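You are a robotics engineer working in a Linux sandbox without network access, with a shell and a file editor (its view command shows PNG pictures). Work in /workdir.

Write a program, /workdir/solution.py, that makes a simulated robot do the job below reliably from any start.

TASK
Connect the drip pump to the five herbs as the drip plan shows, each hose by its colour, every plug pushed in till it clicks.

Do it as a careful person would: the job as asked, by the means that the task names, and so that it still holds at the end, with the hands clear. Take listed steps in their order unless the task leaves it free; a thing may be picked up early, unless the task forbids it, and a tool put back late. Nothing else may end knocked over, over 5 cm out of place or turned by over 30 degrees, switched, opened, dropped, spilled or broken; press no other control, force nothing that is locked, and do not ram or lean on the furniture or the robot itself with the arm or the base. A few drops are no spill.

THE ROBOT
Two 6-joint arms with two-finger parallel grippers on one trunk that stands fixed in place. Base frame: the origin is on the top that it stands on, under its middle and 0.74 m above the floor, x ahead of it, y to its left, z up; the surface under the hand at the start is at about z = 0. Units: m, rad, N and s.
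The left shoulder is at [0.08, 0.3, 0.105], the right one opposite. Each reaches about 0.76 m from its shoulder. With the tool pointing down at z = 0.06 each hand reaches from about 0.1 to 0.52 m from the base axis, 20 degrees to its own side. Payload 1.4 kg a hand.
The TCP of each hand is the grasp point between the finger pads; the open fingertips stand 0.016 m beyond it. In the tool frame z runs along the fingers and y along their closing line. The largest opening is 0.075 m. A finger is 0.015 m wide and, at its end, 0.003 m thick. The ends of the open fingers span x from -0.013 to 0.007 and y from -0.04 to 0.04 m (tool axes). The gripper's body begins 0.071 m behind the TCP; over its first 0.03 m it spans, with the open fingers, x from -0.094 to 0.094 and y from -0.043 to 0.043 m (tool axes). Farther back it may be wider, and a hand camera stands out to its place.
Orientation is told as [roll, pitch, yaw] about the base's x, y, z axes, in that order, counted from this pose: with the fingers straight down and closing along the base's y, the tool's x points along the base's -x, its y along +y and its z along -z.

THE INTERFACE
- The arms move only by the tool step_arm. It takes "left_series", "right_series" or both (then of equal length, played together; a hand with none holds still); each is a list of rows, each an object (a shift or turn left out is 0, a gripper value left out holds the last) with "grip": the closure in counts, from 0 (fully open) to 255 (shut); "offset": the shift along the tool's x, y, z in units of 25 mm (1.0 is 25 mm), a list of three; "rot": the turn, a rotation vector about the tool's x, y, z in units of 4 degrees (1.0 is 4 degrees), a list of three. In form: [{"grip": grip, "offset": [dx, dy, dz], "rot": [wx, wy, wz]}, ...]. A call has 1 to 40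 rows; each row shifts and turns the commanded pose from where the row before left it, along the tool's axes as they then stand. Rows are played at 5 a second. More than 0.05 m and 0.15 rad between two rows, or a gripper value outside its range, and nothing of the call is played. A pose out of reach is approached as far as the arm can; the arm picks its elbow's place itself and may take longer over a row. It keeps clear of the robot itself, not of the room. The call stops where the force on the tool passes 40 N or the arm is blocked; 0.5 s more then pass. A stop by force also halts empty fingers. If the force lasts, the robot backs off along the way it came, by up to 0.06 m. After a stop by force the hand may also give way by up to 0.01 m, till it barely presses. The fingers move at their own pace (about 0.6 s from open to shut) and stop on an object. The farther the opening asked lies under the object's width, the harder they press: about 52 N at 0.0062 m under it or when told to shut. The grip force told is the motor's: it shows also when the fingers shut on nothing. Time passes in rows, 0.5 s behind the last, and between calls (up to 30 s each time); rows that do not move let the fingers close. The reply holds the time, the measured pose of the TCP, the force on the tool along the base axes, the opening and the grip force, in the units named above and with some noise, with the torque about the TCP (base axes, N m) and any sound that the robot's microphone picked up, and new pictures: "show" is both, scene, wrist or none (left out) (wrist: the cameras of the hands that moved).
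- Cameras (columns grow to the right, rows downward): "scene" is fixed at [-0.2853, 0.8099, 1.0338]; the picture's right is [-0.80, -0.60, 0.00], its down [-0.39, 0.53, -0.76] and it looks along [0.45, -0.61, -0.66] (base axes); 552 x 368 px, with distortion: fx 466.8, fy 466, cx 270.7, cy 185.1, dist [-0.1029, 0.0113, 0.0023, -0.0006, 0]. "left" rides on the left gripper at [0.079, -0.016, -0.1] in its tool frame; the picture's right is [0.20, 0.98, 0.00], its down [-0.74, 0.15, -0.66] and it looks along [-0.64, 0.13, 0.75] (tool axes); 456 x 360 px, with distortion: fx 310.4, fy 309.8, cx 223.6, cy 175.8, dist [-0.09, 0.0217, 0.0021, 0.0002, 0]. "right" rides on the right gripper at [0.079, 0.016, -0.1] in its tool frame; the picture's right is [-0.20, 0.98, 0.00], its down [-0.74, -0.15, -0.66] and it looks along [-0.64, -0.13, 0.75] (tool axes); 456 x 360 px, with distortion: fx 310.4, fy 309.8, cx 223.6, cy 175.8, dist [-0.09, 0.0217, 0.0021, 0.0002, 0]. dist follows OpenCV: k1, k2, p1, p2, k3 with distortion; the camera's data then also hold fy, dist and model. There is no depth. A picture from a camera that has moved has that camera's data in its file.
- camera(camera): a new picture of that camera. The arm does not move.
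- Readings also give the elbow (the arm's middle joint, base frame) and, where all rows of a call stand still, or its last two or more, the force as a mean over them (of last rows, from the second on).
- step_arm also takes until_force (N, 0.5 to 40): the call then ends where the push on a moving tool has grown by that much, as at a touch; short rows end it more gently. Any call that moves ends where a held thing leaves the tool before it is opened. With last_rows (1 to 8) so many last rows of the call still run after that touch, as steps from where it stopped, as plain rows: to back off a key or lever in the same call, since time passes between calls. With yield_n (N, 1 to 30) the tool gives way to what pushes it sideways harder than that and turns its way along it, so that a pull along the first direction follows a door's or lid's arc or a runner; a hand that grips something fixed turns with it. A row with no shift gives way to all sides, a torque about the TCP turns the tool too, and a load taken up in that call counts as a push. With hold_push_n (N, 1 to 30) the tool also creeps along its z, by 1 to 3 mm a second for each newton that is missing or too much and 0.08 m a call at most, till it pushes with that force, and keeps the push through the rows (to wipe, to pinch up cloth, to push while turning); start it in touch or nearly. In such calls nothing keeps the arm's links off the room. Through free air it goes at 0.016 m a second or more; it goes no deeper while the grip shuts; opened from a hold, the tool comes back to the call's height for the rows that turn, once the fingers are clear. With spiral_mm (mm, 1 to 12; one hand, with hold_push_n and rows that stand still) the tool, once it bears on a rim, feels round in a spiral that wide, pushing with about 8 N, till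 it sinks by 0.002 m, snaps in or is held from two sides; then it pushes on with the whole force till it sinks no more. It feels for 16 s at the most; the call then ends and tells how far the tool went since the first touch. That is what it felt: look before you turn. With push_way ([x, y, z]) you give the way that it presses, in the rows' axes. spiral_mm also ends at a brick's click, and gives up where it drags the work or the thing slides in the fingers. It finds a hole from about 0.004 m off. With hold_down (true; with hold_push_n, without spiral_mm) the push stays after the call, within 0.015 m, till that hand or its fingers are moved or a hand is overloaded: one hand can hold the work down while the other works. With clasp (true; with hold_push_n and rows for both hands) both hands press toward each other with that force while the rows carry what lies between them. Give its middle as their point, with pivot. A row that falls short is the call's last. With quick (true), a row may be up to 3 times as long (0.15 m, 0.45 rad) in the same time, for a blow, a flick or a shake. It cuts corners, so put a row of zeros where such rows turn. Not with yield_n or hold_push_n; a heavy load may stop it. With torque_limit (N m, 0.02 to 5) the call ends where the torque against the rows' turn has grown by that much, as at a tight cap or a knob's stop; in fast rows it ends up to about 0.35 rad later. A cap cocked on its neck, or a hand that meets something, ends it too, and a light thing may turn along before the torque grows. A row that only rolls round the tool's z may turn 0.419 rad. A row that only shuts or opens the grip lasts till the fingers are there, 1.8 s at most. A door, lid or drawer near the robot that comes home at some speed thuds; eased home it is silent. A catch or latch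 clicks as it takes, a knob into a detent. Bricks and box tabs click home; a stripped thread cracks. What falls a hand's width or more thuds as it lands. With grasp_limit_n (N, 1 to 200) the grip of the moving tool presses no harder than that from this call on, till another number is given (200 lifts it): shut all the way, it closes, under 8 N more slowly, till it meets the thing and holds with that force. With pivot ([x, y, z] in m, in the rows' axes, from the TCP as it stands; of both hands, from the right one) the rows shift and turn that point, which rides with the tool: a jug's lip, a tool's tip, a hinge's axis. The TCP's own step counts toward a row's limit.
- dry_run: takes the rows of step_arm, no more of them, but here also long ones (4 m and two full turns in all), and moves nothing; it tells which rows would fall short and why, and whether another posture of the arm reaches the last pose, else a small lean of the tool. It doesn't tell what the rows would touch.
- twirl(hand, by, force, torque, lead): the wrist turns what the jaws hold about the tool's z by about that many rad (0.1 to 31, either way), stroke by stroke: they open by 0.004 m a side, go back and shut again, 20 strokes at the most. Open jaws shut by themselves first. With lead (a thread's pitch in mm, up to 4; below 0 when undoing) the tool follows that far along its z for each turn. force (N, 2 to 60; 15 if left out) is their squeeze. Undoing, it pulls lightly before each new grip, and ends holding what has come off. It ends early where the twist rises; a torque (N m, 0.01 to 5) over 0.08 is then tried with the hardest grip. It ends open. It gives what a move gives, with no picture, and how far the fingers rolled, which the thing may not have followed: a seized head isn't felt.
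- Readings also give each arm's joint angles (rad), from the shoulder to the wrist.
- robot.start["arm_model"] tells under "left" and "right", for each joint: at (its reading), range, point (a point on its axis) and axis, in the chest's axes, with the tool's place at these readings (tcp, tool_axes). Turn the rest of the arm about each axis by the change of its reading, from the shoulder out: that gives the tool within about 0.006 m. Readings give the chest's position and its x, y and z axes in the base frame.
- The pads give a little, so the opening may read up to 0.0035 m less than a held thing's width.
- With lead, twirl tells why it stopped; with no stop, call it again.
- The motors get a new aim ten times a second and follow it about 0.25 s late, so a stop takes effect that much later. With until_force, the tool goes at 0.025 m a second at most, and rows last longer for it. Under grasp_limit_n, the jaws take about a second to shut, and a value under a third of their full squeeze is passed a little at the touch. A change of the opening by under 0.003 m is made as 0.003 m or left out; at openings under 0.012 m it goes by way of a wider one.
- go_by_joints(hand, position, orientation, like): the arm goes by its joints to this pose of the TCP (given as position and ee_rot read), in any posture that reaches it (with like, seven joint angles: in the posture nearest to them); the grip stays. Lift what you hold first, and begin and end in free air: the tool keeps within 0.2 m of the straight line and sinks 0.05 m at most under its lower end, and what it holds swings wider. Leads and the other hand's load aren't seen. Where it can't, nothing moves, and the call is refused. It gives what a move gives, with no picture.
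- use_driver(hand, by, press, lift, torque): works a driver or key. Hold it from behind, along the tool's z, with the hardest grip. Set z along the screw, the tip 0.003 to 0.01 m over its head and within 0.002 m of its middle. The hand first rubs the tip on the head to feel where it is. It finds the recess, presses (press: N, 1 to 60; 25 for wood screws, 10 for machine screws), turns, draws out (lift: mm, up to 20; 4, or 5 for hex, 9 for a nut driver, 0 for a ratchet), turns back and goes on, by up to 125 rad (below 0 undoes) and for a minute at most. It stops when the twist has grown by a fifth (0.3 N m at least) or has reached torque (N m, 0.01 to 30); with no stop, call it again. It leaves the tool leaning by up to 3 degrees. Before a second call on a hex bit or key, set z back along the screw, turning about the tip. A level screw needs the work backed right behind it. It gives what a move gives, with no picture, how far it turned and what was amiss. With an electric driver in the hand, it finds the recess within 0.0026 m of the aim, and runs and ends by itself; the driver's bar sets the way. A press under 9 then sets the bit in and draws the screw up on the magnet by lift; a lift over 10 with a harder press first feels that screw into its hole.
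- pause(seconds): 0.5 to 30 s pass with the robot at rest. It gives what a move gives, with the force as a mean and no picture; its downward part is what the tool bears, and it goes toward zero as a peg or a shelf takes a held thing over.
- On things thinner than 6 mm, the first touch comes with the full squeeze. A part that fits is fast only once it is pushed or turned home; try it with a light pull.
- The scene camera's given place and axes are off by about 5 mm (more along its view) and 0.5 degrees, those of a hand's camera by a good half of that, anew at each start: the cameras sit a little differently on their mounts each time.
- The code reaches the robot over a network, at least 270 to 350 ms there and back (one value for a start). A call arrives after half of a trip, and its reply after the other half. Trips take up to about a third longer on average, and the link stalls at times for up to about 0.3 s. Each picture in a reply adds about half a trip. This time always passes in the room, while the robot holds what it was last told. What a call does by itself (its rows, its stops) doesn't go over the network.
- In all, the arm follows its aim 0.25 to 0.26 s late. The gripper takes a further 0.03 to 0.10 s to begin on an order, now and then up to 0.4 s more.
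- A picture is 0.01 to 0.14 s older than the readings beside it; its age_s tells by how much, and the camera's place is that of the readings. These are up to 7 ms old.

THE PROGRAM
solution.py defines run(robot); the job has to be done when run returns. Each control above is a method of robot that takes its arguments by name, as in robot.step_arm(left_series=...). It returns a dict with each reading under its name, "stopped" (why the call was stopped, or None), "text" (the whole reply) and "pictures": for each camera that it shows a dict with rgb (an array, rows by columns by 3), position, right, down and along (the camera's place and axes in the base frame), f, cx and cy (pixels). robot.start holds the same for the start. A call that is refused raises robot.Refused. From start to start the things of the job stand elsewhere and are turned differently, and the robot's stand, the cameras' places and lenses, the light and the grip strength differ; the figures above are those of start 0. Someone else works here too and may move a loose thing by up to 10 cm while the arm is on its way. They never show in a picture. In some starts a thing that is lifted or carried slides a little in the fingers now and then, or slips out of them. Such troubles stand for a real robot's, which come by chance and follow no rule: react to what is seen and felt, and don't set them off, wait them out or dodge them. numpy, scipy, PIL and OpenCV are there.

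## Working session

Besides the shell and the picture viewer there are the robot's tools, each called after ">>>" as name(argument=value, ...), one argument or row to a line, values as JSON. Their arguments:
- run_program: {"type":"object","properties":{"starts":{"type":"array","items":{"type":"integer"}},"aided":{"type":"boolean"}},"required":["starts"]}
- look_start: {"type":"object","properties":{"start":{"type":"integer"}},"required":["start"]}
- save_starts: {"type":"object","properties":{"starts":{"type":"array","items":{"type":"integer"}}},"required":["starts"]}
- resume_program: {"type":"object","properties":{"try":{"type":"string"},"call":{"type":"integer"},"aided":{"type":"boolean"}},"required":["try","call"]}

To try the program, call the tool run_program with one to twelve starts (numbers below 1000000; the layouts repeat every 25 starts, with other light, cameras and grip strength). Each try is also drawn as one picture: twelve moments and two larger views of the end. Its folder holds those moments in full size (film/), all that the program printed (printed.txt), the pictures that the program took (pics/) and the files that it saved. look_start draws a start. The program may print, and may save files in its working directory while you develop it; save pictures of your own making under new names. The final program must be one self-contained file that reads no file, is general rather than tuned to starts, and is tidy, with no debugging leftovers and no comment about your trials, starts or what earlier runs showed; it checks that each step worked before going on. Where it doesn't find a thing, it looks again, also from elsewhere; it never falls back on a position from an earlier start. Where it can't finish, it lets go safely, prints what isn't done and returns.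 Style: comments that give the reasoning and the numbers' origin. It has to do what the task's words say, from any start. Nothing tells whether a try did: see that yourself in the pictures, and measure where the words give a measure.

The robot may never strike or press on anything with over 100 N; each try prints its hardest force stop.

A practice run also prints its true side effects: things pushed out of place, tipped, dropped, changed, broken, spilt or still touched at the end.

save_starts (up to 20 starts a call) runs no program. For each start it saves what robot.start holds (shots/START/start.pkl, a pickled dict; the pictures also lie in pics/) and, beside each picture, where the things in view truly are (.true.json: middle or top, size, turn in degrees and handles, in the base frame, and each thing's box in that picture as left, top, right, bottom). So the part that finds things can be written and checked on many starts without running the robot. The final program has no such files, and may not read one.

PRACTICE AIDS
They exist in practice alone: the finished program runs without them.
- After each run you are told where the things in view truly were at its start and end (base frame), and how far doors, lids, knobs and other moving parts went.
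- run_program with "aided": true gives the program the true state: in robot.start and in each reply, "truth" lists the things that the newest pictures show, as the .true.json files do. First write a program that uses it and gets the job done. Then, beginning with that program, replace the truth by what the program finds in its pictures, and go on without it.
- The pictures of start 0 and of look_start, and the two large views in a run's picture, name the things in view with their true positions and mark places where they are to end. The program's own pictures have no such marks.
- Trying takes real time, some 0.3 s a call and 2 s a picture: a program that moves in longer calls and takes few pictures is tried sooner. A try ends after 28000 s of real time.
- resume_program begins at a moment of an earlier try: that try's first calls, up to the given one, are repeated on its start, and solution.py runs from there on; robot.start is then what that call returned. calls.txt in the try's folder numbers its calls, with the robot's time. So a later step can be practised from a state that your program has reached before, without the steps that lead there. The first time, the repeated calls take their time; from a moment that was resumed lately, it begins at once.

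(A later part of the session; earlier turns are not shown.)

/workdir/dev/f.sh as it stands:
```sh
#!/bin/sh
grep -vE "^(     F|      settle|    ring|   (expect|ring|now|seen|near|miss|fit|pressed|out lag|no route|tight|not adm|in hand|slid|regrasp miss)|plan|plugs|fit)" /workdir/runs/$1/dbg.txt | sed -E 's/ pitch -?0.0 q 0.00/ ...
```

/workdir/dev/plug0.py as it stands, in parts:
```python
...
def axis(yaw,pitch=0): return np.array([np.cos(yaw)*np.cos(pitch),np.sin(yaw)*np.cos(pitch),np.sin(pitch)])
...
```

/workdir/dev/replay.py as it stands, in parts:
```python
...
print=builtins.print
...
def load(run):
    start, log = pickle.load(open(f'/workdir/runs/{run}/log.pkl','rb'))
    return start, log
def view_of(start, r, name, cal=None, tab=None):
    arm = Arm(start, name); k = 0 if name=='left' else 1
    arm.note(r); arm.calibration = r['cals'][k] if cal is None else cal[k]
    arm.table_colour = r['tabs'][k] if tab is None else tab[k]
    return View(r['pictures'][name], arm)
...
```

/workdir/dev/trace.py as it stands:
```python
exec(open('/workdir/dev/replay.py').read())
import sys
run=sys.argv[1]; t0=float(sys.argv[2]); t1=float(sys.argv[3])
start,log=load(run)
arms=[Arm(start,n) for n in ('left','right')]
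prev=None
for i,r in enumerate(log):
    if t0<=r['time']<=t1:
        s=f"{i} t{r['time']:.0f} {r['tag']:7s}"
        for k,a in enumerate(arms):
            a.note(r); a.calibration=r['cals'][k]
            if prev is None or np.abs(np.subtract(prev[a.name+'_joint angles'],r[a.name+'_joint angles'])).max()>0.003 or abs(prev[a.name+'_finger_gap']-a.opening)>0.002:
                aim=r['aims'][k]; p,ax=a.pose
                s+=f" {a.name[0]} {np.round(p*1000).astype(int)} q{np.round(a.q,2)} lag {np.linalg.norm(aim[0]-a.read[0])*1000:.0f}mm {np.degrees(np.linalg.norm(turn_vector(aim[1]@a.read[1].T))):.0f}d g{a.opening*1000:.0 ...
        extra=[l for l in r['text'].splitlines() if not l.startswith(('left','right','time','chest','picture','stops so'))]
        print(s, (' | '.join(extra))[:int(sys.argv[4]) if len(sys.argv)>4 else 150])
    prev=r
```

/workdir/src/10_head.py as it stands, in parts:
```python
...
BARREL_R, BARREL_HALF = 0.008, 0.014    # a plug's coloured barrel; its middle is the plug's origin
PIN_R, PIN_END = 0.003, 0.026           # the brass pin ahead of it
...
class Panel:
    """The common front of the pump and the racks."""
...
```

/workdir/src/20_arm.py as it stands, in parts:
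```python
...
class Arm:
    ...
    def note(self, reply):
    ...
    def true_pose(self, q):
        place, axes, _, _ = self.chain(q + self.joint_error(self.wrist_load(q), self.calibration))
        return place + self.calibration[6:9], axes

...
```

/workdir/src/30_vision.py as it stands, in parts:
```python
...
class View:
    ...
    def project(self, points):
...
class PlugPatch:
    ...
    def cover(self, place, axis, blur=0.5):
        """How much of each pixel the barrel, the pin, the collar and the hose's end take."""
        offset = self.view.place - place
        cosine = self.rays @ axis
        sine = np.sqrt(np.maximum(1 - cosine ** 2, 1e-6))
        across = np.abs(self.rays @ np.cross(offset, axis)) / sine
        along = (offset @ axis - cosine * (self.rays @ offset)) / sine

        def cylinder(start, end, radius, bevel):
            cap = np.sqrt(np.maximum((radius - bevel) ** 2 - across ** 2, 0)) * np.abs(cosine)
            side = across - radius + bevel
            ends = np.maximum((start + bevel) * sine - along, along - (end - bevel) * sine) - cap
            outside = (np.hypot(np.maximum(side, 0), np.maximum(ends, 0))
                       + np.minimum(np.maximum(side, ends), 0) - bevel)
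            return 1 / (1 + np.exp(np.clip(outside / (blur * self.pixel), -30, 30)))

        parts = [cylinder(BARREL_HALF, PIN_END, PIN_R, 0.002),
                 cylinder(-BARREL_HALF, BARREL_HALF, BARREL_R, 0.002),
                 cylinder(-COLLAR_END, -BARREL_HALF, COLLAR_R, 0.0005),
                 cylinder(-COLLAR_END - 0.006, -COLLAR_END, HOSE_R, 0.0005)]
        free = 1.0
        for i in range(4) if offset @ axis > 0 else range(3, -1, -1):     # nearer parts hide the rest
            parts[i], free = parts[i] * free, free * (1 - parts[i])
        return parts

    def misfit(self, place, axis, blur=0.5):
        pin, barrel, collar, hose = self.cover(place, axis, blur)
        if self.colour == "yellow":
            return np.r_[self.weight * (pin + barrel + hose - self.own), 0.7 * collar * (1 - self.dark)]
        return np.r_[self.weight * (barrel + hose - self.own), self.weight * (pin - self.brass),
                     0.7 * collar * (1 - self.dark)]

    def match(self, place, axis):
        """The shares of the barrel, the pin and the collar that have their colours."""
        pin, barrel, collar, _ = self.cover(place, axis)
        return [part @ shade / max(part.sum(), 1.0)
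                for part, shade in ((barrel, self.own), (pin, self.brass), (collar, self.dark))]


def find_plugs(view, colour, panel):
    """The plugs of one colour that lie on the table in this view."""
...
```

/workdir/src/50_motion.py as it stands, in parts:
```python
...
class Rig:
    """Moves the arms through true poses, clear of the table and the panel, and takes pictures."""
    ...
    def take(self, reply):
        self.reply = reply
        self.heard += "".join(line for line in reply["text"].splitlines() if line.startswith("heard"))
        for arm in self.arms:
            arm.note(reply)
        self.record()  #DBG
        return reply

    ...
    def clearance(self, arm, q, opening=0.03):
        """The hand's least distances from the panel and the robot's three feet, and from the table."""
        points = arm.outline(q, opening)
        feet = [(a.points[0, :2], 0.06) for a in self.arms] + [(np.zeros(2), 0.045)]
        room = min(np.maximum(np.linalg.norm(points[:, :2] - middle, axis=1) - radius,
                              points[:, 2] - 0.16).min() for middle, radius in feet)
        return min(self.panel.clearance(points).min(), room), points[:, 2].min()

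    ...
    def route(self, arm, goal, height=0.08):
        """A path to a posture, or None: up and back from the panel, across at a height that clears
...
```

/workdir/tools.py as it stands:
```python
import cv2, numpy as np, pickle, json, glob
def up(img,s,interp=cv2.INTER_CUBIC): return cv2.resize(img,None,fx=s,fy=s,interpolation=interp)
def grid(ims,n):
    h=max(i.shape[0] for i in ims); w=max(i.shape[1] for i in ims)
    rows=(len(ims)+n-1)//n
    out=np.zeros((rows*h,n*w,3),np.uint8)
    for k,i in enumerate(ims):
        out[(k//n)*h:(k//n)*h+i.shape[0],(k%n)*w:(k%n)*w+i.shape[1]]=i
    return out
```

```bash
cd /workdir && python3 dev/trace.py 030_start86 715 850 100; grep -m1 -B9 "no clear way aside" runs/030_start86/dbg.txt | cut -c1-120; python3 dev/trace.py 030_start86 1215 1232 330 | tail -4; python3 dev/trace.py 030_start86 1530 1550 330 | tail -5; python3 - <<'EOF'
exec(open('/workdir/dev/replay.py').read())
start,log=load('030_start94')
for i in (283,287,288,289,290):
    print(i,[list(t.values()) for t in log[i].get('truth',[]) if t['name'] in('white hose','blue hose')])
class R:
    pass
R.start=start; R.Refused=Exception; R.dry_run=staticmethod(lambda **k:{'text':''})
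rig=Rig(R); rig.panel=Panel(*log[288]['panel']); arm=rig.arms[0]; arm.calibration=log[288]['cals'][0]; arm.note(log[288]); arm.command=log[288]['commands'][0]; arm.aim=log[288]['aims'][0]
for q in rig.route(arm,log[289]['commands'][0]): print(np.round(arm.true_pose(q)[0]*1000),np.round(q,2),np.round(rig.clearance(arm,q,0.075),3))
EOF
```

```text
273 t716 push    l [396 125  60] q[ 0.65 -0.03  2.39 -0.1   2.13  0.43] lag 47mm 12d g15 F[-13  -3   1] 
274 t719 push    l [398 124  60] q[ 0.66 -0.02  2.4  -0.14  2.16  0.42] lag 45mm 11d g14 F[-15   5  -3] heard: snap
275 t720 push    l [396 123  59] q[ 0.66 -0.02  2.39 -0.1   2.14  0.42] lag 6mm 1d g14 F[-2  2  0] 
276 t722 push    l [398 123  59] q[ 0.66 -0.01  2.39 -0.12  2.14  0.42] lag 4mm 1d g23 F[-3  2 -1] 
277 t723 away    l [388 120  93] q[ 0.68 -0.11  2.33  0.04  2.15  0.43] lag 4mm 1d g23 F[ 0  1 -3] 
278 t728 find    l [199 543 193] q[-1.04 -0.17  1.74  1.14  1.61 -0.01] lag 5mm 2d g23 F[ 0 -2 -3] 
279 t734 find    l [199 541 192] q[-1.04 -0.17  1.73  1.15  1.6  -0.02] lag 3mm 1d g23 F[-1 -3 -4] r [192 226 115] q[ 1.28  0.7   1.    0.8   1.28 -0.33] lag 11mm 2d g75 F[-2 -9 -2] 
280 t745 find    r [  6 167 178] q[1.79 0.54 0.97 1.17 2.02 0.88] lag 8mm 1d g75 F[ 2 -8 -4] 
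281 t750 find    r [210 109 174] q[ 1.15  0.29  1.36  0.91  1.21 -0.45] lag 4mm 1d g75 F[1 3 1] 
282 t754 find    r [133 198 154] q[1.41 0.96 0.29 1.48 1.61 0.6 ] lag 16mm 4d g75 F[-1 -3  0] 
283 t756 find    r [133 195 151] q[1.41 0.98 0.25 1.52 1.61 0.6 ] lag 4mm 1d g75 F[ 0  2 -3] 
284 t759 find    r [196 237 101] q[ 1.28  0.82  0.83  0.9   1.28 -0.34] lag 6mm 2d g75 F[4 9 2] 
285 t770 find    r [ 38 178 181] q[1.71 0.61 0.85 1.22 2.   0.84] lag 28mm 1d g75 F[ 2 -8 -4] 
286 t771 find    r [ 13 186 178] q[1.77 0.66 0.79 1.24 2.01 0.86] lag 5mm 1d g75 F[ 2 -8 -5] 
287 t779 find    
288 t786 find    
289 t794 find    
290 t801 find    
291 t809 find    
292 t816 find    
293 t824 find    
294 t831 find    
295 t839 find    
296 t847 find    r [ 169 -152  149] q[ 0.92 -0.34  2.01  1.27  1.62  0.47] lag 1mm 1d g75 F[1 2 1] 
297 t849 find    r [ 195 -137  149] q[ 0.86 -0.23  1.93  1.24  1.61  0.43] lag 4mm 1d g75 F[-2 -2 -2] 
   not admitted find
   not admitted find
   not admitted find
   unclear [-0.06 -0.06 -0.2 ] [93, 97]
  found white [174. 365.   8.] yaw 93 pitch 0.0 q 0.00 match 0.81 0.14 0.28 moved 21
   not admitted find
   no route -0.003 0.164
   not admitted find
   not admitted find
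Trying again: the right arm has no clear way aside.
401 t1219 find    r [ 200 -536  189] q[-1.05 -0.17  1.75  1.12  1.5  -0.04] lag 4mm 2d g75 F[-1  3 -3] 
402 t1229 hover   l [ 259 -213  110] q[ 1.11  1.02  0.4   1.35  1.08 -1.18] lag 37mm 5d g23 F[-2  5 -1] r [ 200 -536  189] q[-1.05 -0.17  1.74  1.12  1.51 -0.03] lag 4mm 1d g75 F[-2  3 -2] 
403 t1230 hover   l [ 258 -211  111] q[ 1.11  1.04  0.35  1.39  1.07 -1.2 ] lag 2mm 1d g23 F[-2  3  0] 
404 t1231 find    l [ 258 -211  107] q[ 1.11  1.02  0.41  1.36  1.08 -1.19] lag 3mm 0d g23 F[ 0 -1 -2] 
508 t1534 put     l [178 123  30] q[ 0.96 -0.22  2.41  0.73  1.43 -0.58] lag 7mm 1d g5 F[1 0 3] 
509 t1536 put     l [179 122  29] q[ 0.96 -0.22  2.41  0.72  1.44 -0.58] lag 6mm 1d g23 F[ 2 -2  1] 
510 t1537 away    l [169 118  67] q[ 1.   -0.29  2.3   0.88  1.44 -0.53] lag 6mm 1d g23 F[ 1  1 -1] 
511 t1542 find    l [ 93 144 155] q[ 1.22 -0.47  2.07  1.5   1.76  1.58] lag 7mm 1d g75 F[ 0 -1 -1] 
512 t1545 find    l [ 73 139 156] q[ 1.35 -0.47  2.06  1.51  1.76  1.63] lag 9mm 1d g75 F[ 1 -2  1] 
283 [['blue hose', [0.314, 0.331, 0.034], [[0.398, 0.479, 0.05], [0.312, 0.436, 0.033], [0.307, 0.213, 0.033], [0.383, 0.18, 0.05]], 0.05], ['white hose', [0.351, 0.198, 0.048], [[0.397, 0.061, 0.05], [0.398, 0.281, 0.049], [0.294, 0.265, 0.027], [0.385, 0.066, 0.052]], 0.063]]
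287 [['blue hose', [0.32, 0.329, 0.035], [[0.397, 0.18, 0.048], [0.398, 0.479, 0.05], [0.313, 0.434, 0.033], [0.321, 0.212, 0.033]], 0.05], ['white hose', [0.359, 0.195, 0.049], [[0.397, 0.061, 0.051], [0.398, 0.281, 0.049], [0.297, 0.257, 0.029], [0.39, 0.062, 0.052]], 0.062]]
288 [['blue hose', [0.32, 0.33, 0.035], [[0.397, 0.18, 0.049], [0.398, 0.479, 0.05], [0.312, 0.434, 0.034], [0.321, 0.213, 0.034]], 0.05], ['white hose', [0.353, 0.194, 0.059], [[0.397, 0.061, 0.051], [0.398, 0.281, 0.049], [0.3, 0.263, 0.03], [0.385, 0.065, 0.053]], 0.091]]
289 [['blue hose', [0.322, 0.33, 0.028], [[0.397, 0.18, 0.05], [0.398, 0.479, 0.05], [0.315, 0.434, 0.026], [0.322, 0.213, 0.031]], 0.051], ['white hose', [0.318, 0.171, 0.053], [[0.396, 0.059, 0.051], [0.397, 0.279, 0.05], [0.304, 0.245, 0.02], [0.311, 0.105, 0.097]], 0.108]]
290 [['blue hose', [0.32, 0.33, 0.035], [[0.397, 0.18, 0.05], [0.398, 0.479, 0.05], [0.313, 0.434, 0.032], [0.32, 0.213, 0.036]], 0.051], ['white hose', [0.319, 0.167, 0.061], [[0.396, 0.059, 0.051], [0.397, 0.279, 0.05], [0.303, 0.242, 0.029], [0.314, 0.099, 0.105]], 0.118]]
[377. 175.  97.] [ 0.46 -0.2   2.27  0.33  1.82  0.27] [0.035 0.08 ]
[355. 150. 102.] [ 0.55 -0.21  2.23  0.44  1.81  0.3 ] [0.048 0.085]
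[333. 125. 107.] [ 0.64 -0.2   2.17  0.53  1.8   0.33] [0.061 0.089]
[312.  99. 112.] [ 0.73 -0.17  2.11  0.63  1.79  0.37] [0.075 0.094]
[290.  74. 116.] [ 0.83 -0.13  2.04  0.71  1.77  0.4 ] [0.089 0.098]
[268.  49. 121.] [ 0.92 -0.07  1.95  0.8   1.76  0.43] [0.102 0.103]
[247.  24. 126.] [ 1.   -0.    1.85  0.88  1.74  0.46] [0.079 0.108]
[225.  -1. 131.] [1.08 0.08 1.73 0.97 1.72 0.48] [0.057 0.112]
[203. -26. 136.] [1.16 0.17 1.6  1.06 1.69 0.5 ] [0.041 0.117]
[182. -51. 140.] [1.22 0.28 1.44 1.16 1.67 0.51] [0.042 0.123]
[160. -77. 145.] [1.29 0.41 1.24 1.28 1.65 0.52] [0.053 0.128]
[ 138. -102.  150.] [1.35 0.56 0.98 1.43 1.63 0.52] [0.064 0.133]
```

```bash
cd /workdir && cat > dev/g.sh <<'EOF'
#!/bin/sh
# only the sockets that gave trouble
/workdir/dev/f.sh $1 | grep -vE "^ (check|unclear|gap|spiral)" | sed -E 's/ ERR .*//; s/ q 0.00//; s/Trying again: /! /; s/\. / /g; s/\.\]/]/g; s/\[ /[/g' | cut -c1-100 | awk '/^(socket|open)/{if(bad)printf "%s",buf; buf="";bad=0} {buf=buf $0 "\n"} /^(!| tug| crept)/{bad=1} END{if(bad)printf "%s",buf}'
EOF
chmod +x dev/g.sh; dev/g.sh 030_start77; echo ======; dev/g.sh 030_start75; cat tmp/badly.py; python3 tmp/badly.py 030
```

```text
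open 0 blue t 116
 found blue [420 -106 8] yaw -82 match 0.94 0.61 0.55 moved 1
 tug left blue [399 4 3] yaw -83 tilt 15.0 roll 12
 found blue [246 -51 8] yaw -85 match 0.91 0.64 0.54 moved 83
socket 3 white t 249
 found white [333 -134 8] yaw -49 match 0.70 0.61 0.10 moved 14
 take right tilt 41.0 roll 0 onward None t 270
! the white plug sits badly in the fingers.
 found white [340 -62 8] yaw -35 match 0.89 0.69 0.71 moved 32
 located white [337 -62 11] yaw -35 pitch 0.2 [0.86 0.89 0.85]
 take right tilt 22.0 roll 0 onward white [345 -30 8] yaw -15 t 354
! the white plug sits badly in the fingers.
 found white [329 -76 8] yaw -37 match 0.86 0.66 0.44 moved 49
 located white [326 -76 12] yaw -35 pitch -4.5 [0.86 0.91 0.8 ]
 take right tilt 41.0 roll 0 onward None t 414
! the white plug sits badly in the fingers.
 found white [347 -46 8] yaw -14 match 0.88 0.55 0.70 moved 16
 located white [344 -46 11] yaw -13 pitch -2.6 [0.87 0.88 0.8 ]
 take right tilt 22.0 roll 0 onward white [345 -15 8] yaw -15 t 495
! the white plug sits badly in the fingers.
 found white [332 -80 8] yaw -36 match 0.88 0.66 0.52 moved 52
 located white [330 -80 11] yaw -36 pitch -3.1 [0.87 0.9 0.85]
 take right tilt 41.0 roll 0 onward None t 555
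socket 6 red t 918
 found red [326 220 8] yaw 105 match 0.90 0.47 0.54 moved 47
 take left tilt 22.0 roll 0 rev hand over red [255 345 8] yaw 120 t 932
 found red [253 342 8] yaw 115 match 0.91 0.51 0.64 moved 4
 take left tilt 7.3 roll 0 onward red [270 360 8] yaw 75 t 963
! the red plug sits badly in the fingers.
 found red [307 348 8] yaw 106 match 0.90 0.52 0.60 moved 87
 located red [307 348 7] yaw 111 pitch 8.3 [0.89 0.65 0.92]
 take left tilt 7.3 roll 0 onward red [285 390 8] yaw 75 t 1034
! the red plug sits badly in the fingers.
 found red [313 331 8] yaw 58 match 0.64 0.28 0.65 moved 69
 located red [313 332 8] yaw 58 pitch -1.8 [0.65 0.39 0.45]
 take left tilt 41.0 roll 0 onward None t 1110
socket 2 red t 1182
 found red [401 -76 8] yaw -35 match 0.98 0.41 0.69 moved 122
 tug right red [357 -13 3] yaw -49 tilt 15.0 roll 12
! the fingers did not close on the red hose alone.
 found red [388 -83 8] yaw -43 match 0.74 0.04 0.27 moved 15
 located red [370 -67 41] yaw -40 pitch -21.2 [0.75 0.5 0.51]
 tug right red [362 -22 3] yaw 124 tilt 15.0 roll -12
 tug right red [335 -6 3] yaw 129 tilt 15.0 roll -12
! the fingers did not close on the red hose alone.
 found red [393 -76 8] yaw -47 match 0.64 0.04 0.31 moved 9
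 located red [370 -67 41] yaw -40 pitch -21.9 [0.63 0.49 0.51]
 tug right red [357 -14 3] yaw 122 tilt 15.0 roll 0
 tug right red [321 -11 3] yaw 132 tilt 15.0 roll 0
! the fingers did not close on the red hose alone.
 found red [393 -76 8] yaw -46 match 0.63 0.03 0.34 moved 0
 located red [370 -67 41] yaw -41 pitch -21.0 [0.61 0.48 0.52]
 tug right red [358 -17 3] yaw 122 tilt 15.0 roll -12
! the fingers did not close on the red hose alone.
 found red [399 -52 8] yaw -52 match 0.74 0.21 0.80 moved 24
 located red [370 -63 44] yaw -40 pitch -20.1 [0.58 0.9 0.88]
 take left tilt 41.0 roll 0 onward red [330 -15 8] yaw -90 t 1456
! the fingers did not close on the red plug alone.
 found red [389 -77 8] yaw -54 match 0.64 0.25 0.37 moved 27
 located red [367 -67 41] yaw -48 pitch -17.9 [0.61 0.51 0.52]
 tug right red [363 -16 3] yaw 120 tilt 15.0 roll -12
 tug right red [342 -1 3] yaw 116 tilt 15.0 roll 0
! the fingers did not close on the red hose alone.
 found red [387 -84 8] yaw -28 match 0.97 0.29 0.84 moved 7
 located red [366 -63 45] yaw -31 pitch -8.9 [0.88 0.58 0.86]
 take left tilt 32.1 roll 0 onward red [300 -45 8] yaw -45 t 1556
! the fingers did not close on the red plug alone.
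 found red [382 -67 8] yaw -67 match 0.90 0.46 0.32 moved 18
 located red [361 -72 36] yaw -53 pitch -21.4 [0.78 0.47 0.55]
 take left tilt 19.6 roll 0 onward red [300 30 8] yaw -60 t 1606
! the left arm stopped in row 13 (left hand): the held thing left the tool; the commanded pose is no
 found red [286 -61 8] yaw -66 match 0.55 0.68 0.29 moved 92
 located red [286 -60 10] yaw -69 pitch 6.4 [0.5 0.44 0.58]
 take left tilt 41.0 roll 0 onward None t 1666
======
open 0 blue t 116
 found blue [386 -379 8] yaw -90 match 0.91 0.57 0.42 moved 2
 tug right blue [380 -126 3] yaw -76 tilt 15.0 roll 12
! the fingers did not close on the blue hose alone.
 found blue [386 -379 8] yaw -90 match 0.92 0.57 0.48 moved 1
 tug left blue [384 -129 3] yaw -77 tilt 15.0 roll 12
! the fingers did not close on the blue hose alone.
 found blue [386 -379 8] yaw -91 match 0.91 0.56 0.54 moved 0
 tug left blue [385 -101 3] yaw -87 tilt 15.0 roll 12
socket 4 green t 667
 found green [287 93 8] yaw 83 match 0.76 0.60 0.72 moved 16
 take right tilt 41.0 roll 0 onward None t 687
! the green plug does not find its hole.
 found green [411 -5 8] yaw 13 match 0.97 0.69 0.73 moved 107
 located green [391 -41 40] yaw 13 pitch 2.7 [0.89 0.93 0.73]
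 take right tilt 43.7 roll 0 onward green [255 -45 8] yaw 15 t 878
! the green plug sits badly in the fingers.
 found green [379 -53 8] yaw 54 match 0.82 0.26 0.39 moved 41
 located green [369 -49 22] yaw 31 pitch -26.5 [0.9 0.9 0.9]
 take left tilt 41.0 roll 0 onward green [285 -75 8] yaw -30 t 981
! the green plug sits badly in the fingers.
 found green [383 -74 8] yaw 28 match 0.86 0.30 0.58 moved 41
 located green [361 -67 34] yaw 20 pitch -18.2 [0.86 0.9 0.83]
 take right tilt 41.0 roll 0 onward green [270 -105 8] yaw 45 t 1085
socket 8 yellow t 1363
 found yellow [121 -186 8] yaw -100 match 0.91 0.58 0.41 moved 2
 take left tilt 41.0 roll -22 hand over yellow [180 -315 8] yaw -90 t 1371
 found yellow [187 -317 8] yaw 91 match 0.88 0.97 0.00 moved 7
 take right tilt 7.3 roll 0 onward yellow [225 -270 8] yaw 60 t 1436
! the yellow plug sits badly in the fingers.
 found yellow [341 -188 8] yaw -178 match 0.94 0.71 0.44 moved 9
 located yellow [339 -184 14] yaw 177 pitch 9.8 [0.94 0.94 0.95]
 take right tilt 31.2 roll 0 rev hand over yellow [255 -180 8] yaw 135 t 1567
 found yellow [254 -185 8] yaw 146 match 0.94 0.77 0.63 moved 5
 located yellow [252 -186 10] yaw 145 pitch 0.1 [0.91 0.94 0.88]
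 take right tilt 7.3 roll 12 onward yellow [240 -195 8] yaw 90 t 1618
exec(open('/workdir/dev/replay.py').read())
import sys
ims=[]
for d in sorted(glob.glob(f'/workdir/runs/{sys.argv[1]}_*')):
    run=d.split('/')[-1]
    if 'sits badly' not in open(d+'/dbg.txt').read(): continue
    start,log=load(run)
    for i,r in enumerate(log[:-1]):
        if r['tag']=='low' and r['pictures'] and log[i+1]['tag']!='before':
            for name,p in r['pictures'].items():
                im=np.ascontiguousarray(p['rgb'][::-1,::-1])
                cv2.putText(im,f"{run} {i} t{r['time']:.0f} {name[0]}",(5,15),0,0.5,(255,255,0),1); ims.append(im)
save('p',grid(ims,4))
```

View /workdir/tmp/p.png

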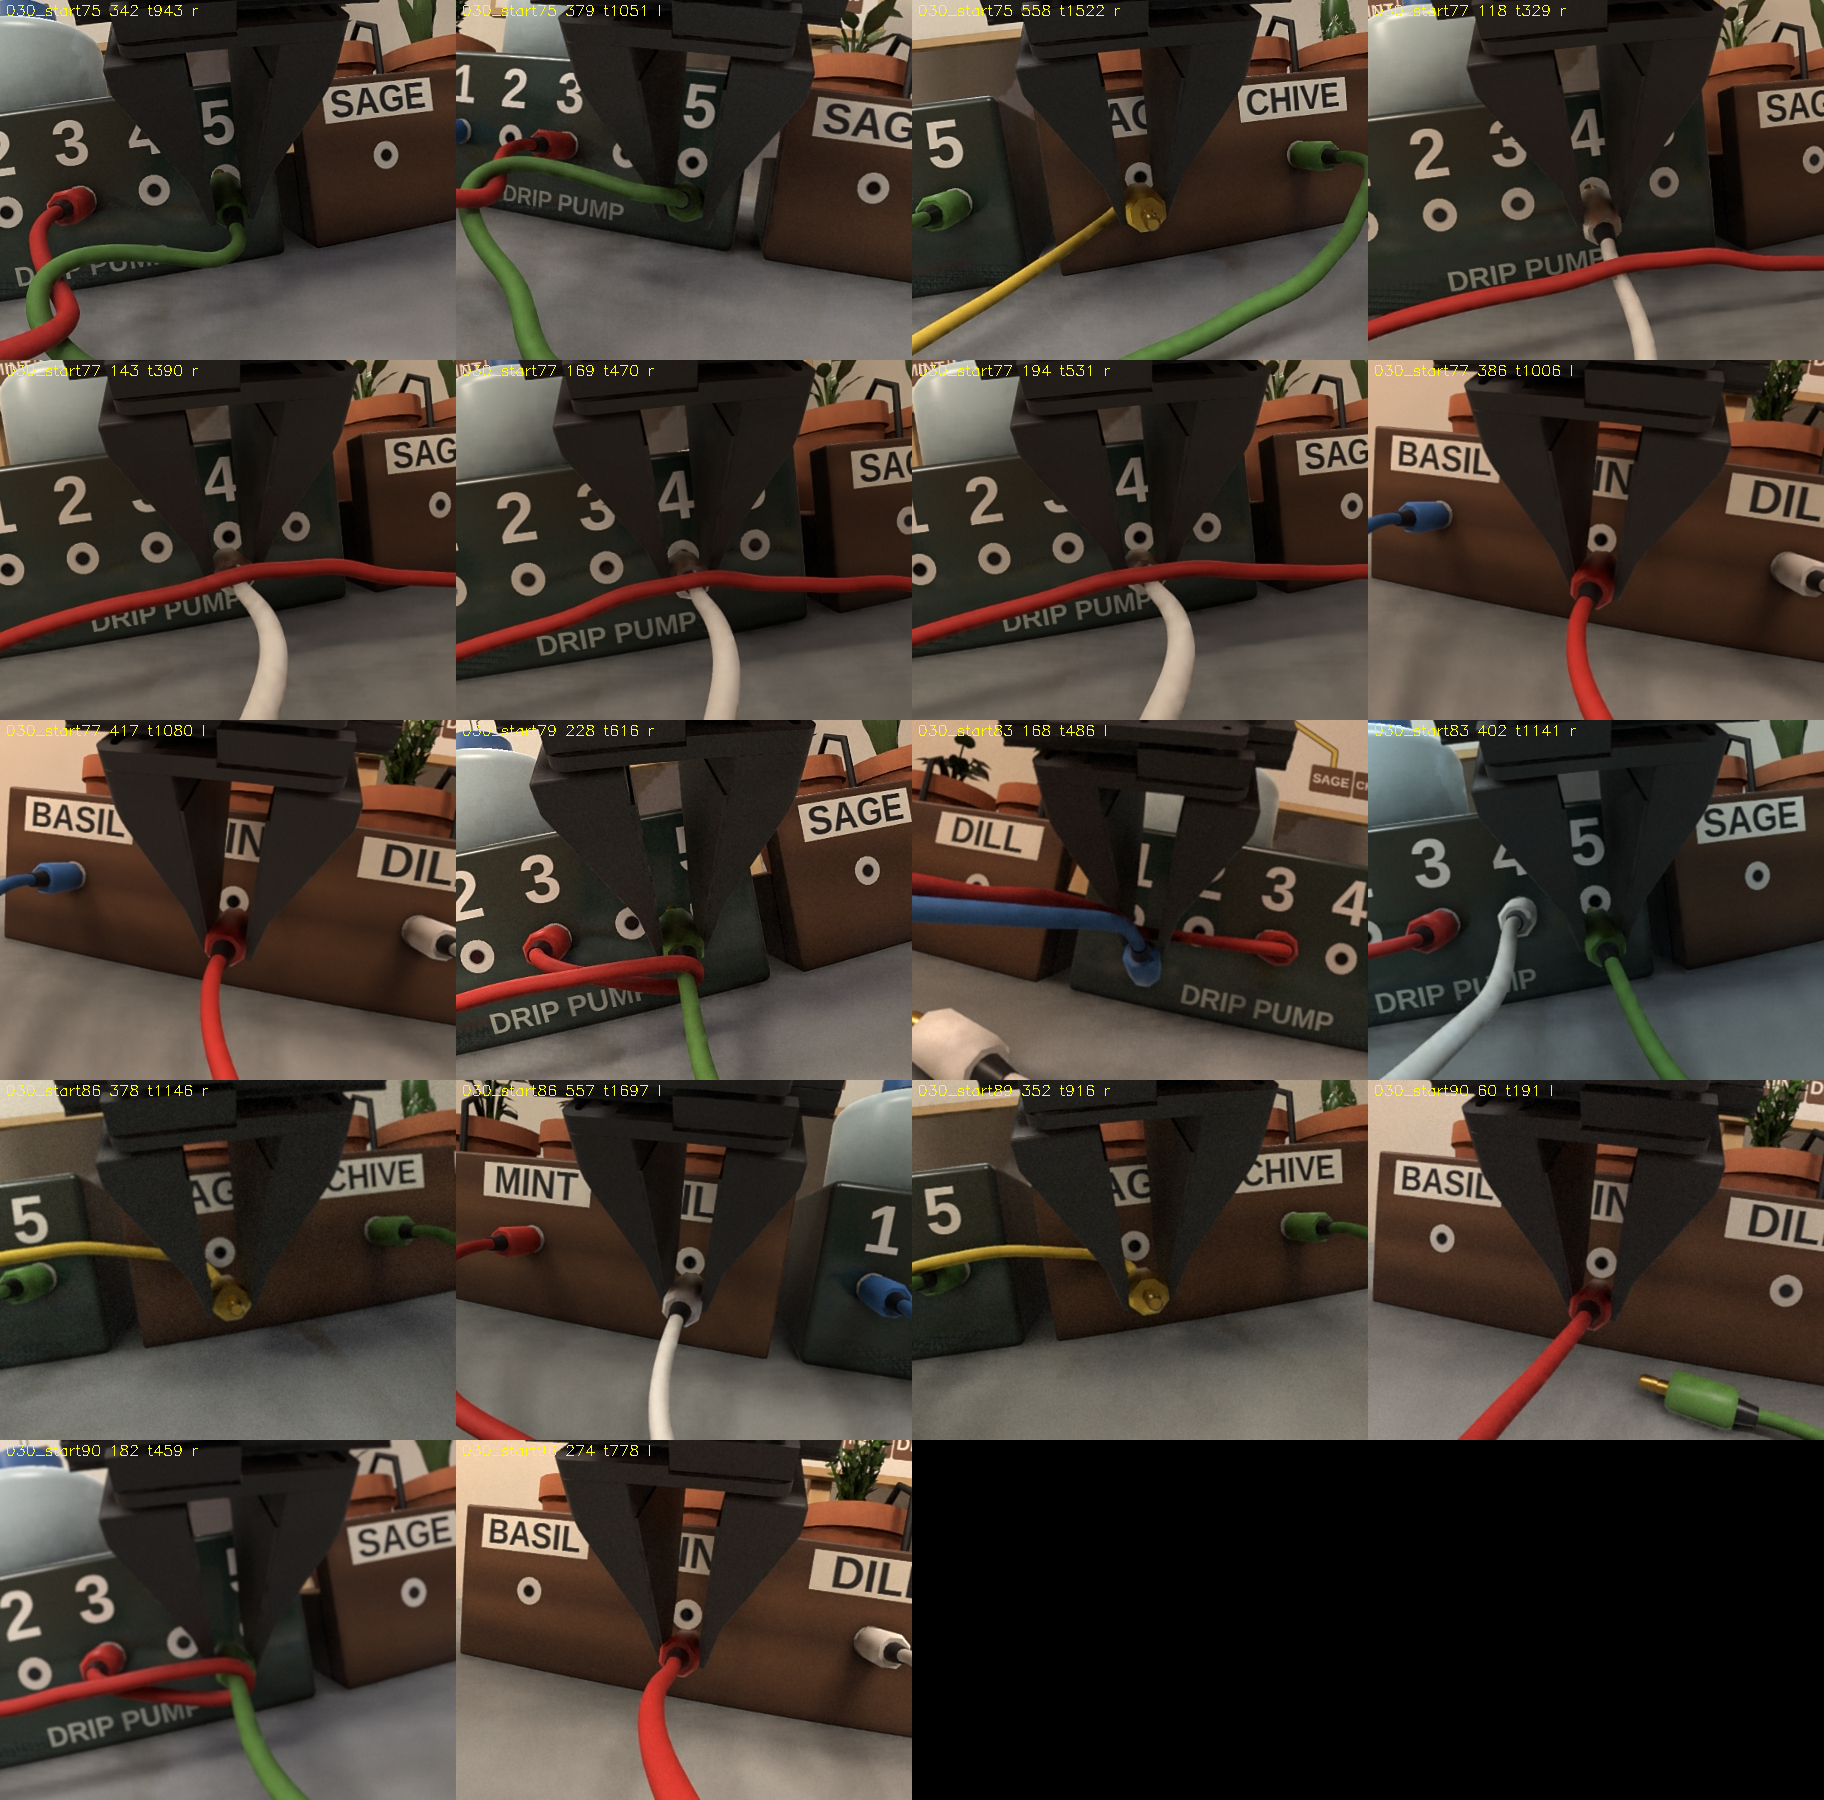

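```bash
cd /workdir && for f in runs/030_*/dbg.txt; do awk -v f=$f '/expect/{e=$0} /in hand/{h=$0} /sits badly/{print substr(f,15,2), $4, substr(e,12,40), "|", substr(h,12,120)}' $f; done; cat > tmp/hoverdir.py <<'EOF'
exec(open('/workdir/dev/replay.py').read())
import sys
data=[]
for d in sorted(glob.glob('/workdir/runs/028_*')+glob.glob('/workdir/runs/030_*')):
    run=d.split('/')[-1]; start,log=load(run); start=dict(start,pictures={})
    for i,r in enumerate(log):
        if r['tag']=='hover' and r['pictures']:
            name=list(r['pictures'])[0]; v=view_of(start,r,name)
            T=[t for t in r.get('truth',[]) if t['name'].endswith('plug') and np.linalg.norm((np.array(t['centre'])-v.tool[0])[:2])<0.04 and t['centre'][2]<0.016]
            if T: data.append((run,i,start,r,name,min(T,key=lambda t:np.linalg.norm((np.array(t['centre'])-v.tool[0])[:2]))))
pickle.dump(data,open('tmp/hovers.pkl','wb')); print(len(data))
EOF
python3 tmp/hoverdir.py
```

```text
75 green seat [-2.9  0.  14. ] tilt 44.5 skew 0.0 | seat [ 0.7  0.5 12.4] tilt 44.6 skew 0.1 roll 0 q 0.29 turned -5.8 q 0.32 ERR [-6. -3. -5.] pitch -27.3
75 green seat [-2.1  0.  14.8] tilt 42.3 skew 0.0 | seat [-5.7 -0.2  9.7] tilt 42.6 skew -0.2 roll 0 q 0.31 turned -1.3 q 0.32 ERR [-1. -7.  4.] pitch 10.9
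75 yellow seat [-2.3  0.  14.8] tilt 41.3 skew 0.0 | seat [ 1.2 -0.3 12.9] tilt 41.3 skew 0.3 roll 0 q 0.38 turned 6.6 q 0.42 ERR [ 8. -4. -2.] pitch 6.3
77 white seat [-0.5  0.  17. ] tilt 41.5 skew 0.0 | seat [ 3.6  0.6 15.2] tilt 41.4 skew -0.2 roll 0 q 0.39 turned 16.6 q 0.59 ERR [-5.  4. -2.] pitch -21.5
77 white seat [-2.3  0.  14.9] tilt 41.5 skew 0.0 | seat [10.3  1.6 11.7] tilt 41.3 skew -1.2 roll 0 q 0.41 turned 0.3 q 0.41 ERR [-6.  2. -6.] pitch -1.7
77 white seat [ 0.9  0.  15.1] tilt 41.2 skew 0.0 | seat [ 4.8 -0.2 13.6] tilt 41.2 skew -0.0 roll 0 q 0.26 turned -0.3 q 0.26 ERR [-3.  2. -2.] pitch -3.0
77 white seat [-1.7  0.  14.7] tilt 41.9 skew 0.0 | seat [10.8  2.  11.1] tilt 41.8 skew -1.0 roll 0 q 0.41 turned -0.1 q 0.42 ERR [-8.  3. -6.] pitch -1.1
77 red seat [-1.9  0.  14.4] tilt 40.1 skew 0.0 | seat [ 2.5  0.5 13.5] tilt 39.8 skew 0.2 roll 0 q 0.42 turned 5.4 q 0.46 ERR [ 5.  1. -5.] pitch -12.0
77 red seat [-1.9  0.  14.4] tilt 40.0 skew 0.0 | seat [ 1.7  0.8 11.5] tilt 39.8 skew -0.3 roll 0 q 0.41 turned 7.3 q 0.48 ERR [ 1.  2. -3.] pitch -12.9
79 green seat [-2.3  0.  14.6] tilt 44.2 skew 0.0 | seat [ 2.1  0.5 13.3] tilt 44.2 skew -0.1 roll 0 q 0.27 turned 9.7 q 0.31 ERR [-2. -4. -4.] pitch -24.2
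83 blue seat [ 9.5  0.  15.4] tilt 50.0 skew 0.0 | seat [10.4 -2.  11.4] tilt 50.1 skew 0.7 roll 0 q 0.26 turned -0.9 q 0.28 ERR [-10.  -3.   9.] pitch 28.5
83 green seat [-0.   0.  16.4] tilt 42.1 skew 0.0 | seat [ 3.6  0.9 14.4] tilt 42.0 skew -0.2 roll 0 q 0.32 turned 12.5 q 0.45 ERR [-1. -2. -3.] pitch -17.7
86 yellow seat [-2.4  0.  14.7] tilt 42.6 skew 0.0 | seat [-0.   0.3 10.7] tilt 42.7 skew -0.1 roll 0 q 0.37 turned 7.3 q 0.41 ERR [ 1. -4.  2.] pitch -2.0
86 white seat [ 0.2  0.  15.7] tilt 40.0 skew 0.0 | seat [ 4.6 -0.1 13.1] tilt 39.8 skew -0.4 roll 0 q 0.55 turned 7.0 q 0.64 ERR [ 0. -7. -3.] pitch -11.7
89 yellow seat [-1.5  0.  15.2] tilt 41.0 skew 0.0 | seat [-0.  -0.  12.6] tilt 40.9 skew -0.1 roll 0 q 0.43 turned 4.8 q 0.48 ERR [7. 3. 0.] pitch -2.0
90 red seat [-2.1  0.  14.5] tilt 41.5 skew 0.0 | seat [ 1.9  0.2 12. ] tilt 41.5 skew 0.0 roll 0 q 0.44 turned 5.6 q 0.48 ERR [ 2. -1. -2.] pitch -3.1
90 green seat [ 1.5  0.  16.6] tilt 41.6 skew 0.0 | seat [ 5.4  1.2 14.5] tilt 41.7 skew -0.5 roll 0 q 0.29 turned -2.3 q 0.30 ERR [-3. -2. -4.] pitch -1.4
96 red seat [-1.5  0.  14.3] tilt 42.0 skew 0.0 | seat [ 2.5  0.2 11.3] tilt 41.9 skew -0.0 roll 0 q 0.46 turned 5.6 q 0.50 ERR [-2.  7. -0.] pitch -2.1
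356
```

```bash
cd /workdir && cat > tmp/dirset.py <<'EOF'
exec(open('/workdir/dev/replay.py').read())
import sys
rows=[]
for d in sorted(glob.glob(f'/workdir/runs/{sys.argv[1]}_*'))[int(sys.argv[2])::2]:
    run=d.split('/')[-1]; start,log=load(run)
    for i,r in enumerate(log):
        if r['tag'] in('hover','find') and r['pictures']:
            name=list(r['pictures'])[0]; v=view_of(start,r,name); P=Panel(*r['panel']); found={}
            for t in r.get('truth',[]):
                c=np.array(t['centre'])
                if not t['name'].endswith('plug') or c[2]>0.016: continue
                if np.linalg.norm(v.project(c)[0]-[228,130])>(90 if r['tag']=='hover' else 110) or np.linalg.norm(c-v.place)>0.47: continue
                col=t['name'].split()[0]
                H=[np.array(p) for h in r['truth'] if h['name']==col+' hose' for p in list(h.values())[2] if np.ndim(p) and np.linalg.norm(p-c)<0.026]
                if not H: continue
                ax=(c-H[0])/np.linalg.norm(c-H[0])
                if col not in found: found[col]=find_plugs(v,col,P)
                ps=[p for p in found[col] if np.linalg.norm(p.place-c)<0.025]
                s=c-v.place; s/=np.linalg.norm(s)
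                if ps:
                    p=ps[0]; rows.append((run,i,r['tag'],col,p.axis@ax,p.barrel,p.pin,p.collar,s@ax,p.range))
                else: rows.append((run,i,r['tag'],col,np.nan,0,0,0,s@ax,0))
pickle.dump(rows,open(f'tmp/dirs{sys.argv[2]}.pkl','wb'))
EOF
cat > tmp/dirstat.py <<'EOF'
import pickle,numpy as np
R=pickle.load(open('tmp/dirs0.pkl','rb'))+pickle.load(open('tmp/dirs1.pkl','rb'))
for tag in('find','hover'):
    for col in('red','green','blue','yellow','white'):
        A=np.array([r[4:] for r in R if r[2]==tag and r[3]==col]); ok=A[:,0]>0
        print(tag,col,len(A),'missed',np.isnan(A[:,0]).sum(),'flipped',(A[:,0]<0).sum(),'unclear right',(A[ok][:,2:4].min(axis=1)<0.2).sum())
for r in R:
    if r[4]<0: print(r[0][9:],*r[1:4],np.round(r[5:],2))
EOF
time (python3 tmp/dirset.py 030 0 & python3 tmp/dirset.py 030 1; wait); python3 tmp/dirstat.py
```

```text
find red 93 missed 11 flipped 1 unclear right 13
find green 84 missed 9 flipped 0 unclear right 9
find blue 78 missed 4 flipped 0 unclear right 8
find yellow 185 missed 3 flipped 29 unclear right 27
find white 146 missed 31 flipped 0 unclear right 18
hover red 43 missed 8 flipped 0 unclear right 6
hover green 36 missed 3 flipped 0 unclear right 2
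hover blue 42 missed 2 flipped 0 unclear right 6
hover yellow 60 missed 7 flipped 11 unclear right 5
hover white 53 missed 10 flipped 0 unclear right 14
75 515 find yellow [0.88 0.97 0.   0.88 0.28]
75 516 find yellow [0.84 0.96 0.   0.87 0.28]
75 518 find yellow [0.87 0.93 0.   0.87 0.41]
79 96 find yellow [0.87 0.9  0.   0.84 0.43]
82 243 find yellow [0.76 0.9  0.   0.92 0.35]
86 336 find yellow [0.87 0.96 0.   0.87 0.29]
86 337 find yellow [0.88 0.94 0.   0.87 0.29]
86 338 find yellow [0.87 0.93 0.   0.86 0.41]
86 348 find yellow [0.86 0.95 0.   0.86 0.28]
86 349 find yellow [0.88 0.96 0.   0.86 0.28]
86 350 find yellow [0.88 0.92 0.   0.86 0.41]
86 351 find yellow [0.9  0.97 0.   0.86 0.28]
86 352 find yellow [0.88 0.93 0.   0.86 0.41]
86 356 find yellow [0.85 0.93 0.   0.86 0.28]
86 357 find yellow [0.88 0.97 0.   0.86 0.28]
86 358 find yellow [0.88 0.93 0.   0.86 0.41]
86 359 find yellow [0.86 0.97 0.   0.87 0.28]
86 360 find yellow [0.84 0.92 0.   0.86 0.41]
77 672 find yellow [0.89 0.94 0.   0.87 0.41]
77 673 find yellow [0.88 0.96 0.   0.88 0.28]
77 674 find yellow [0.89 0.94 0.   0.87 0.41]
83 256 hover yellow [0.89 0.92 0.06 0.86 0.3 ]
83 454 hover yellow [0.8  0.91 0.   0.75 0.17]
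89 330 find yellow [0.9  0.97 0.   0.88 0.28]
89 331 find yellow [0.88 0.97 0.   0.88 0.28]
89 333 find yellow [0.87 0.94 0.   0.88 0.42]
89 422 hover yellow [0.78 0.98 0.12 0.85 0.18]
89 442 hover yellow [0.8  0.98 0.46 0.84 0.19]
89 460 hover yellow [0.81 0.98 0.31 0.84 0.18]
89 479 hover yellow [0.8  0.98 0.23 0.81 0.18]
89 498 hover yellow [0.82 0.98 0.37 0.83 0.18]
89 589 hover yellow [0.8  0.37 0.   0.9  0.18]
89 847 hover yellow [0.78 0.97 0.   0.85 0.2 ]
94 32 find yellow [0.78 0.9  0.   0.93 0.37]
94 202 hover yellow [0.68 0.8  0.56 0.87 0.28]
94 295 find yellow [0.87 0.97 0.   0.87 0.29]
94 296 find yellow [0.87 0.92 0.   0.86 0.41]
94 329 find yellow [0.79 0.9  0.   0.9  0.31]
98 185 find yellow [0.74 0.9  0.   0.93 0.39]
98 300 find red [0.9  0.   0.26 0.54 0.29]
98 413 hover yellow [0.83 0.87 0.   0.78 0.17]
real	1m20.370s
user	2m37.258s
sys	0m0.910s
```

```bash
cd /workdir && python3 - <<'EOF'
def sub(path, old, new):
    s=open(path).read(); assert s.count(old)==1, (path, s.count(old), old[:60]); open(path,'w').write(s.replace(old,new))
V='src/30_vision.py'
sub(V,'''        """How much of each pixel the barrel, the pin, the collar and the hose's end take."""''','''        """How much of each pixel is taken by the pin, the barrel, the collar, the hose's end and the
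        empty space ahead of the pin."""''')
sub(V,'''            parts[i], free = parts[i] * free, free * (1 - parts[i])
        return parts
''','''            parts[i], free = parts[i] * free, free * (1 - parts[i])
        return *parts, free * cylinder(PIN_END + 0.004, PIN_END + 0.016, BARREL_R, 0.004)
''')
sub(V,'''        pin, barrel, collar, hose = self.cover(place, axis, blur)
        if self.colour == "yellow":
            return np.r_[self.weight * (pin + barrel + hose - self.own), 0.7 * collar * (1 - self.dark)]
''','''        pin, barrel, collar, hose, ahead = self.cover(place, axis, blur)
        if self.colour == "yellow":     # pin and hose look alike, but only the hose runs on
            return np.r_[self.weight * (pin + barrel + hose - self.own), 1.5 * ahead * self.own,
                         0.7 * collar * (1 - self.dark)]
''')
sub(V,'pin, barrel, collar, _ = self.cover(place, axis)','pin, barrel, collar = self.cover(place, axis)[:3]')
EOF
(python3 tmp/dirset.py 030 0 & python3 tmp/dirset.py 030 1; wait); python3 tmp/dirstat.py | grep -E "yellow|^[0-9]"
```

```text
find yellow 185 missed 3 flipped 1 unclear right 27
hover yellow 60 missed 8 flipped 2 unclear right 11
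89 697 hover yellow [0.62 0.06 0.27 0.75 0.17]
89 745 find yellow [0.54 0.63 0.   0.01 0.25]
94 202 hover yellow [0.71 0.39 0.02 0.87 0.29]
98 300 find red [0.9  0.   0.26 0.54 0.29]
```

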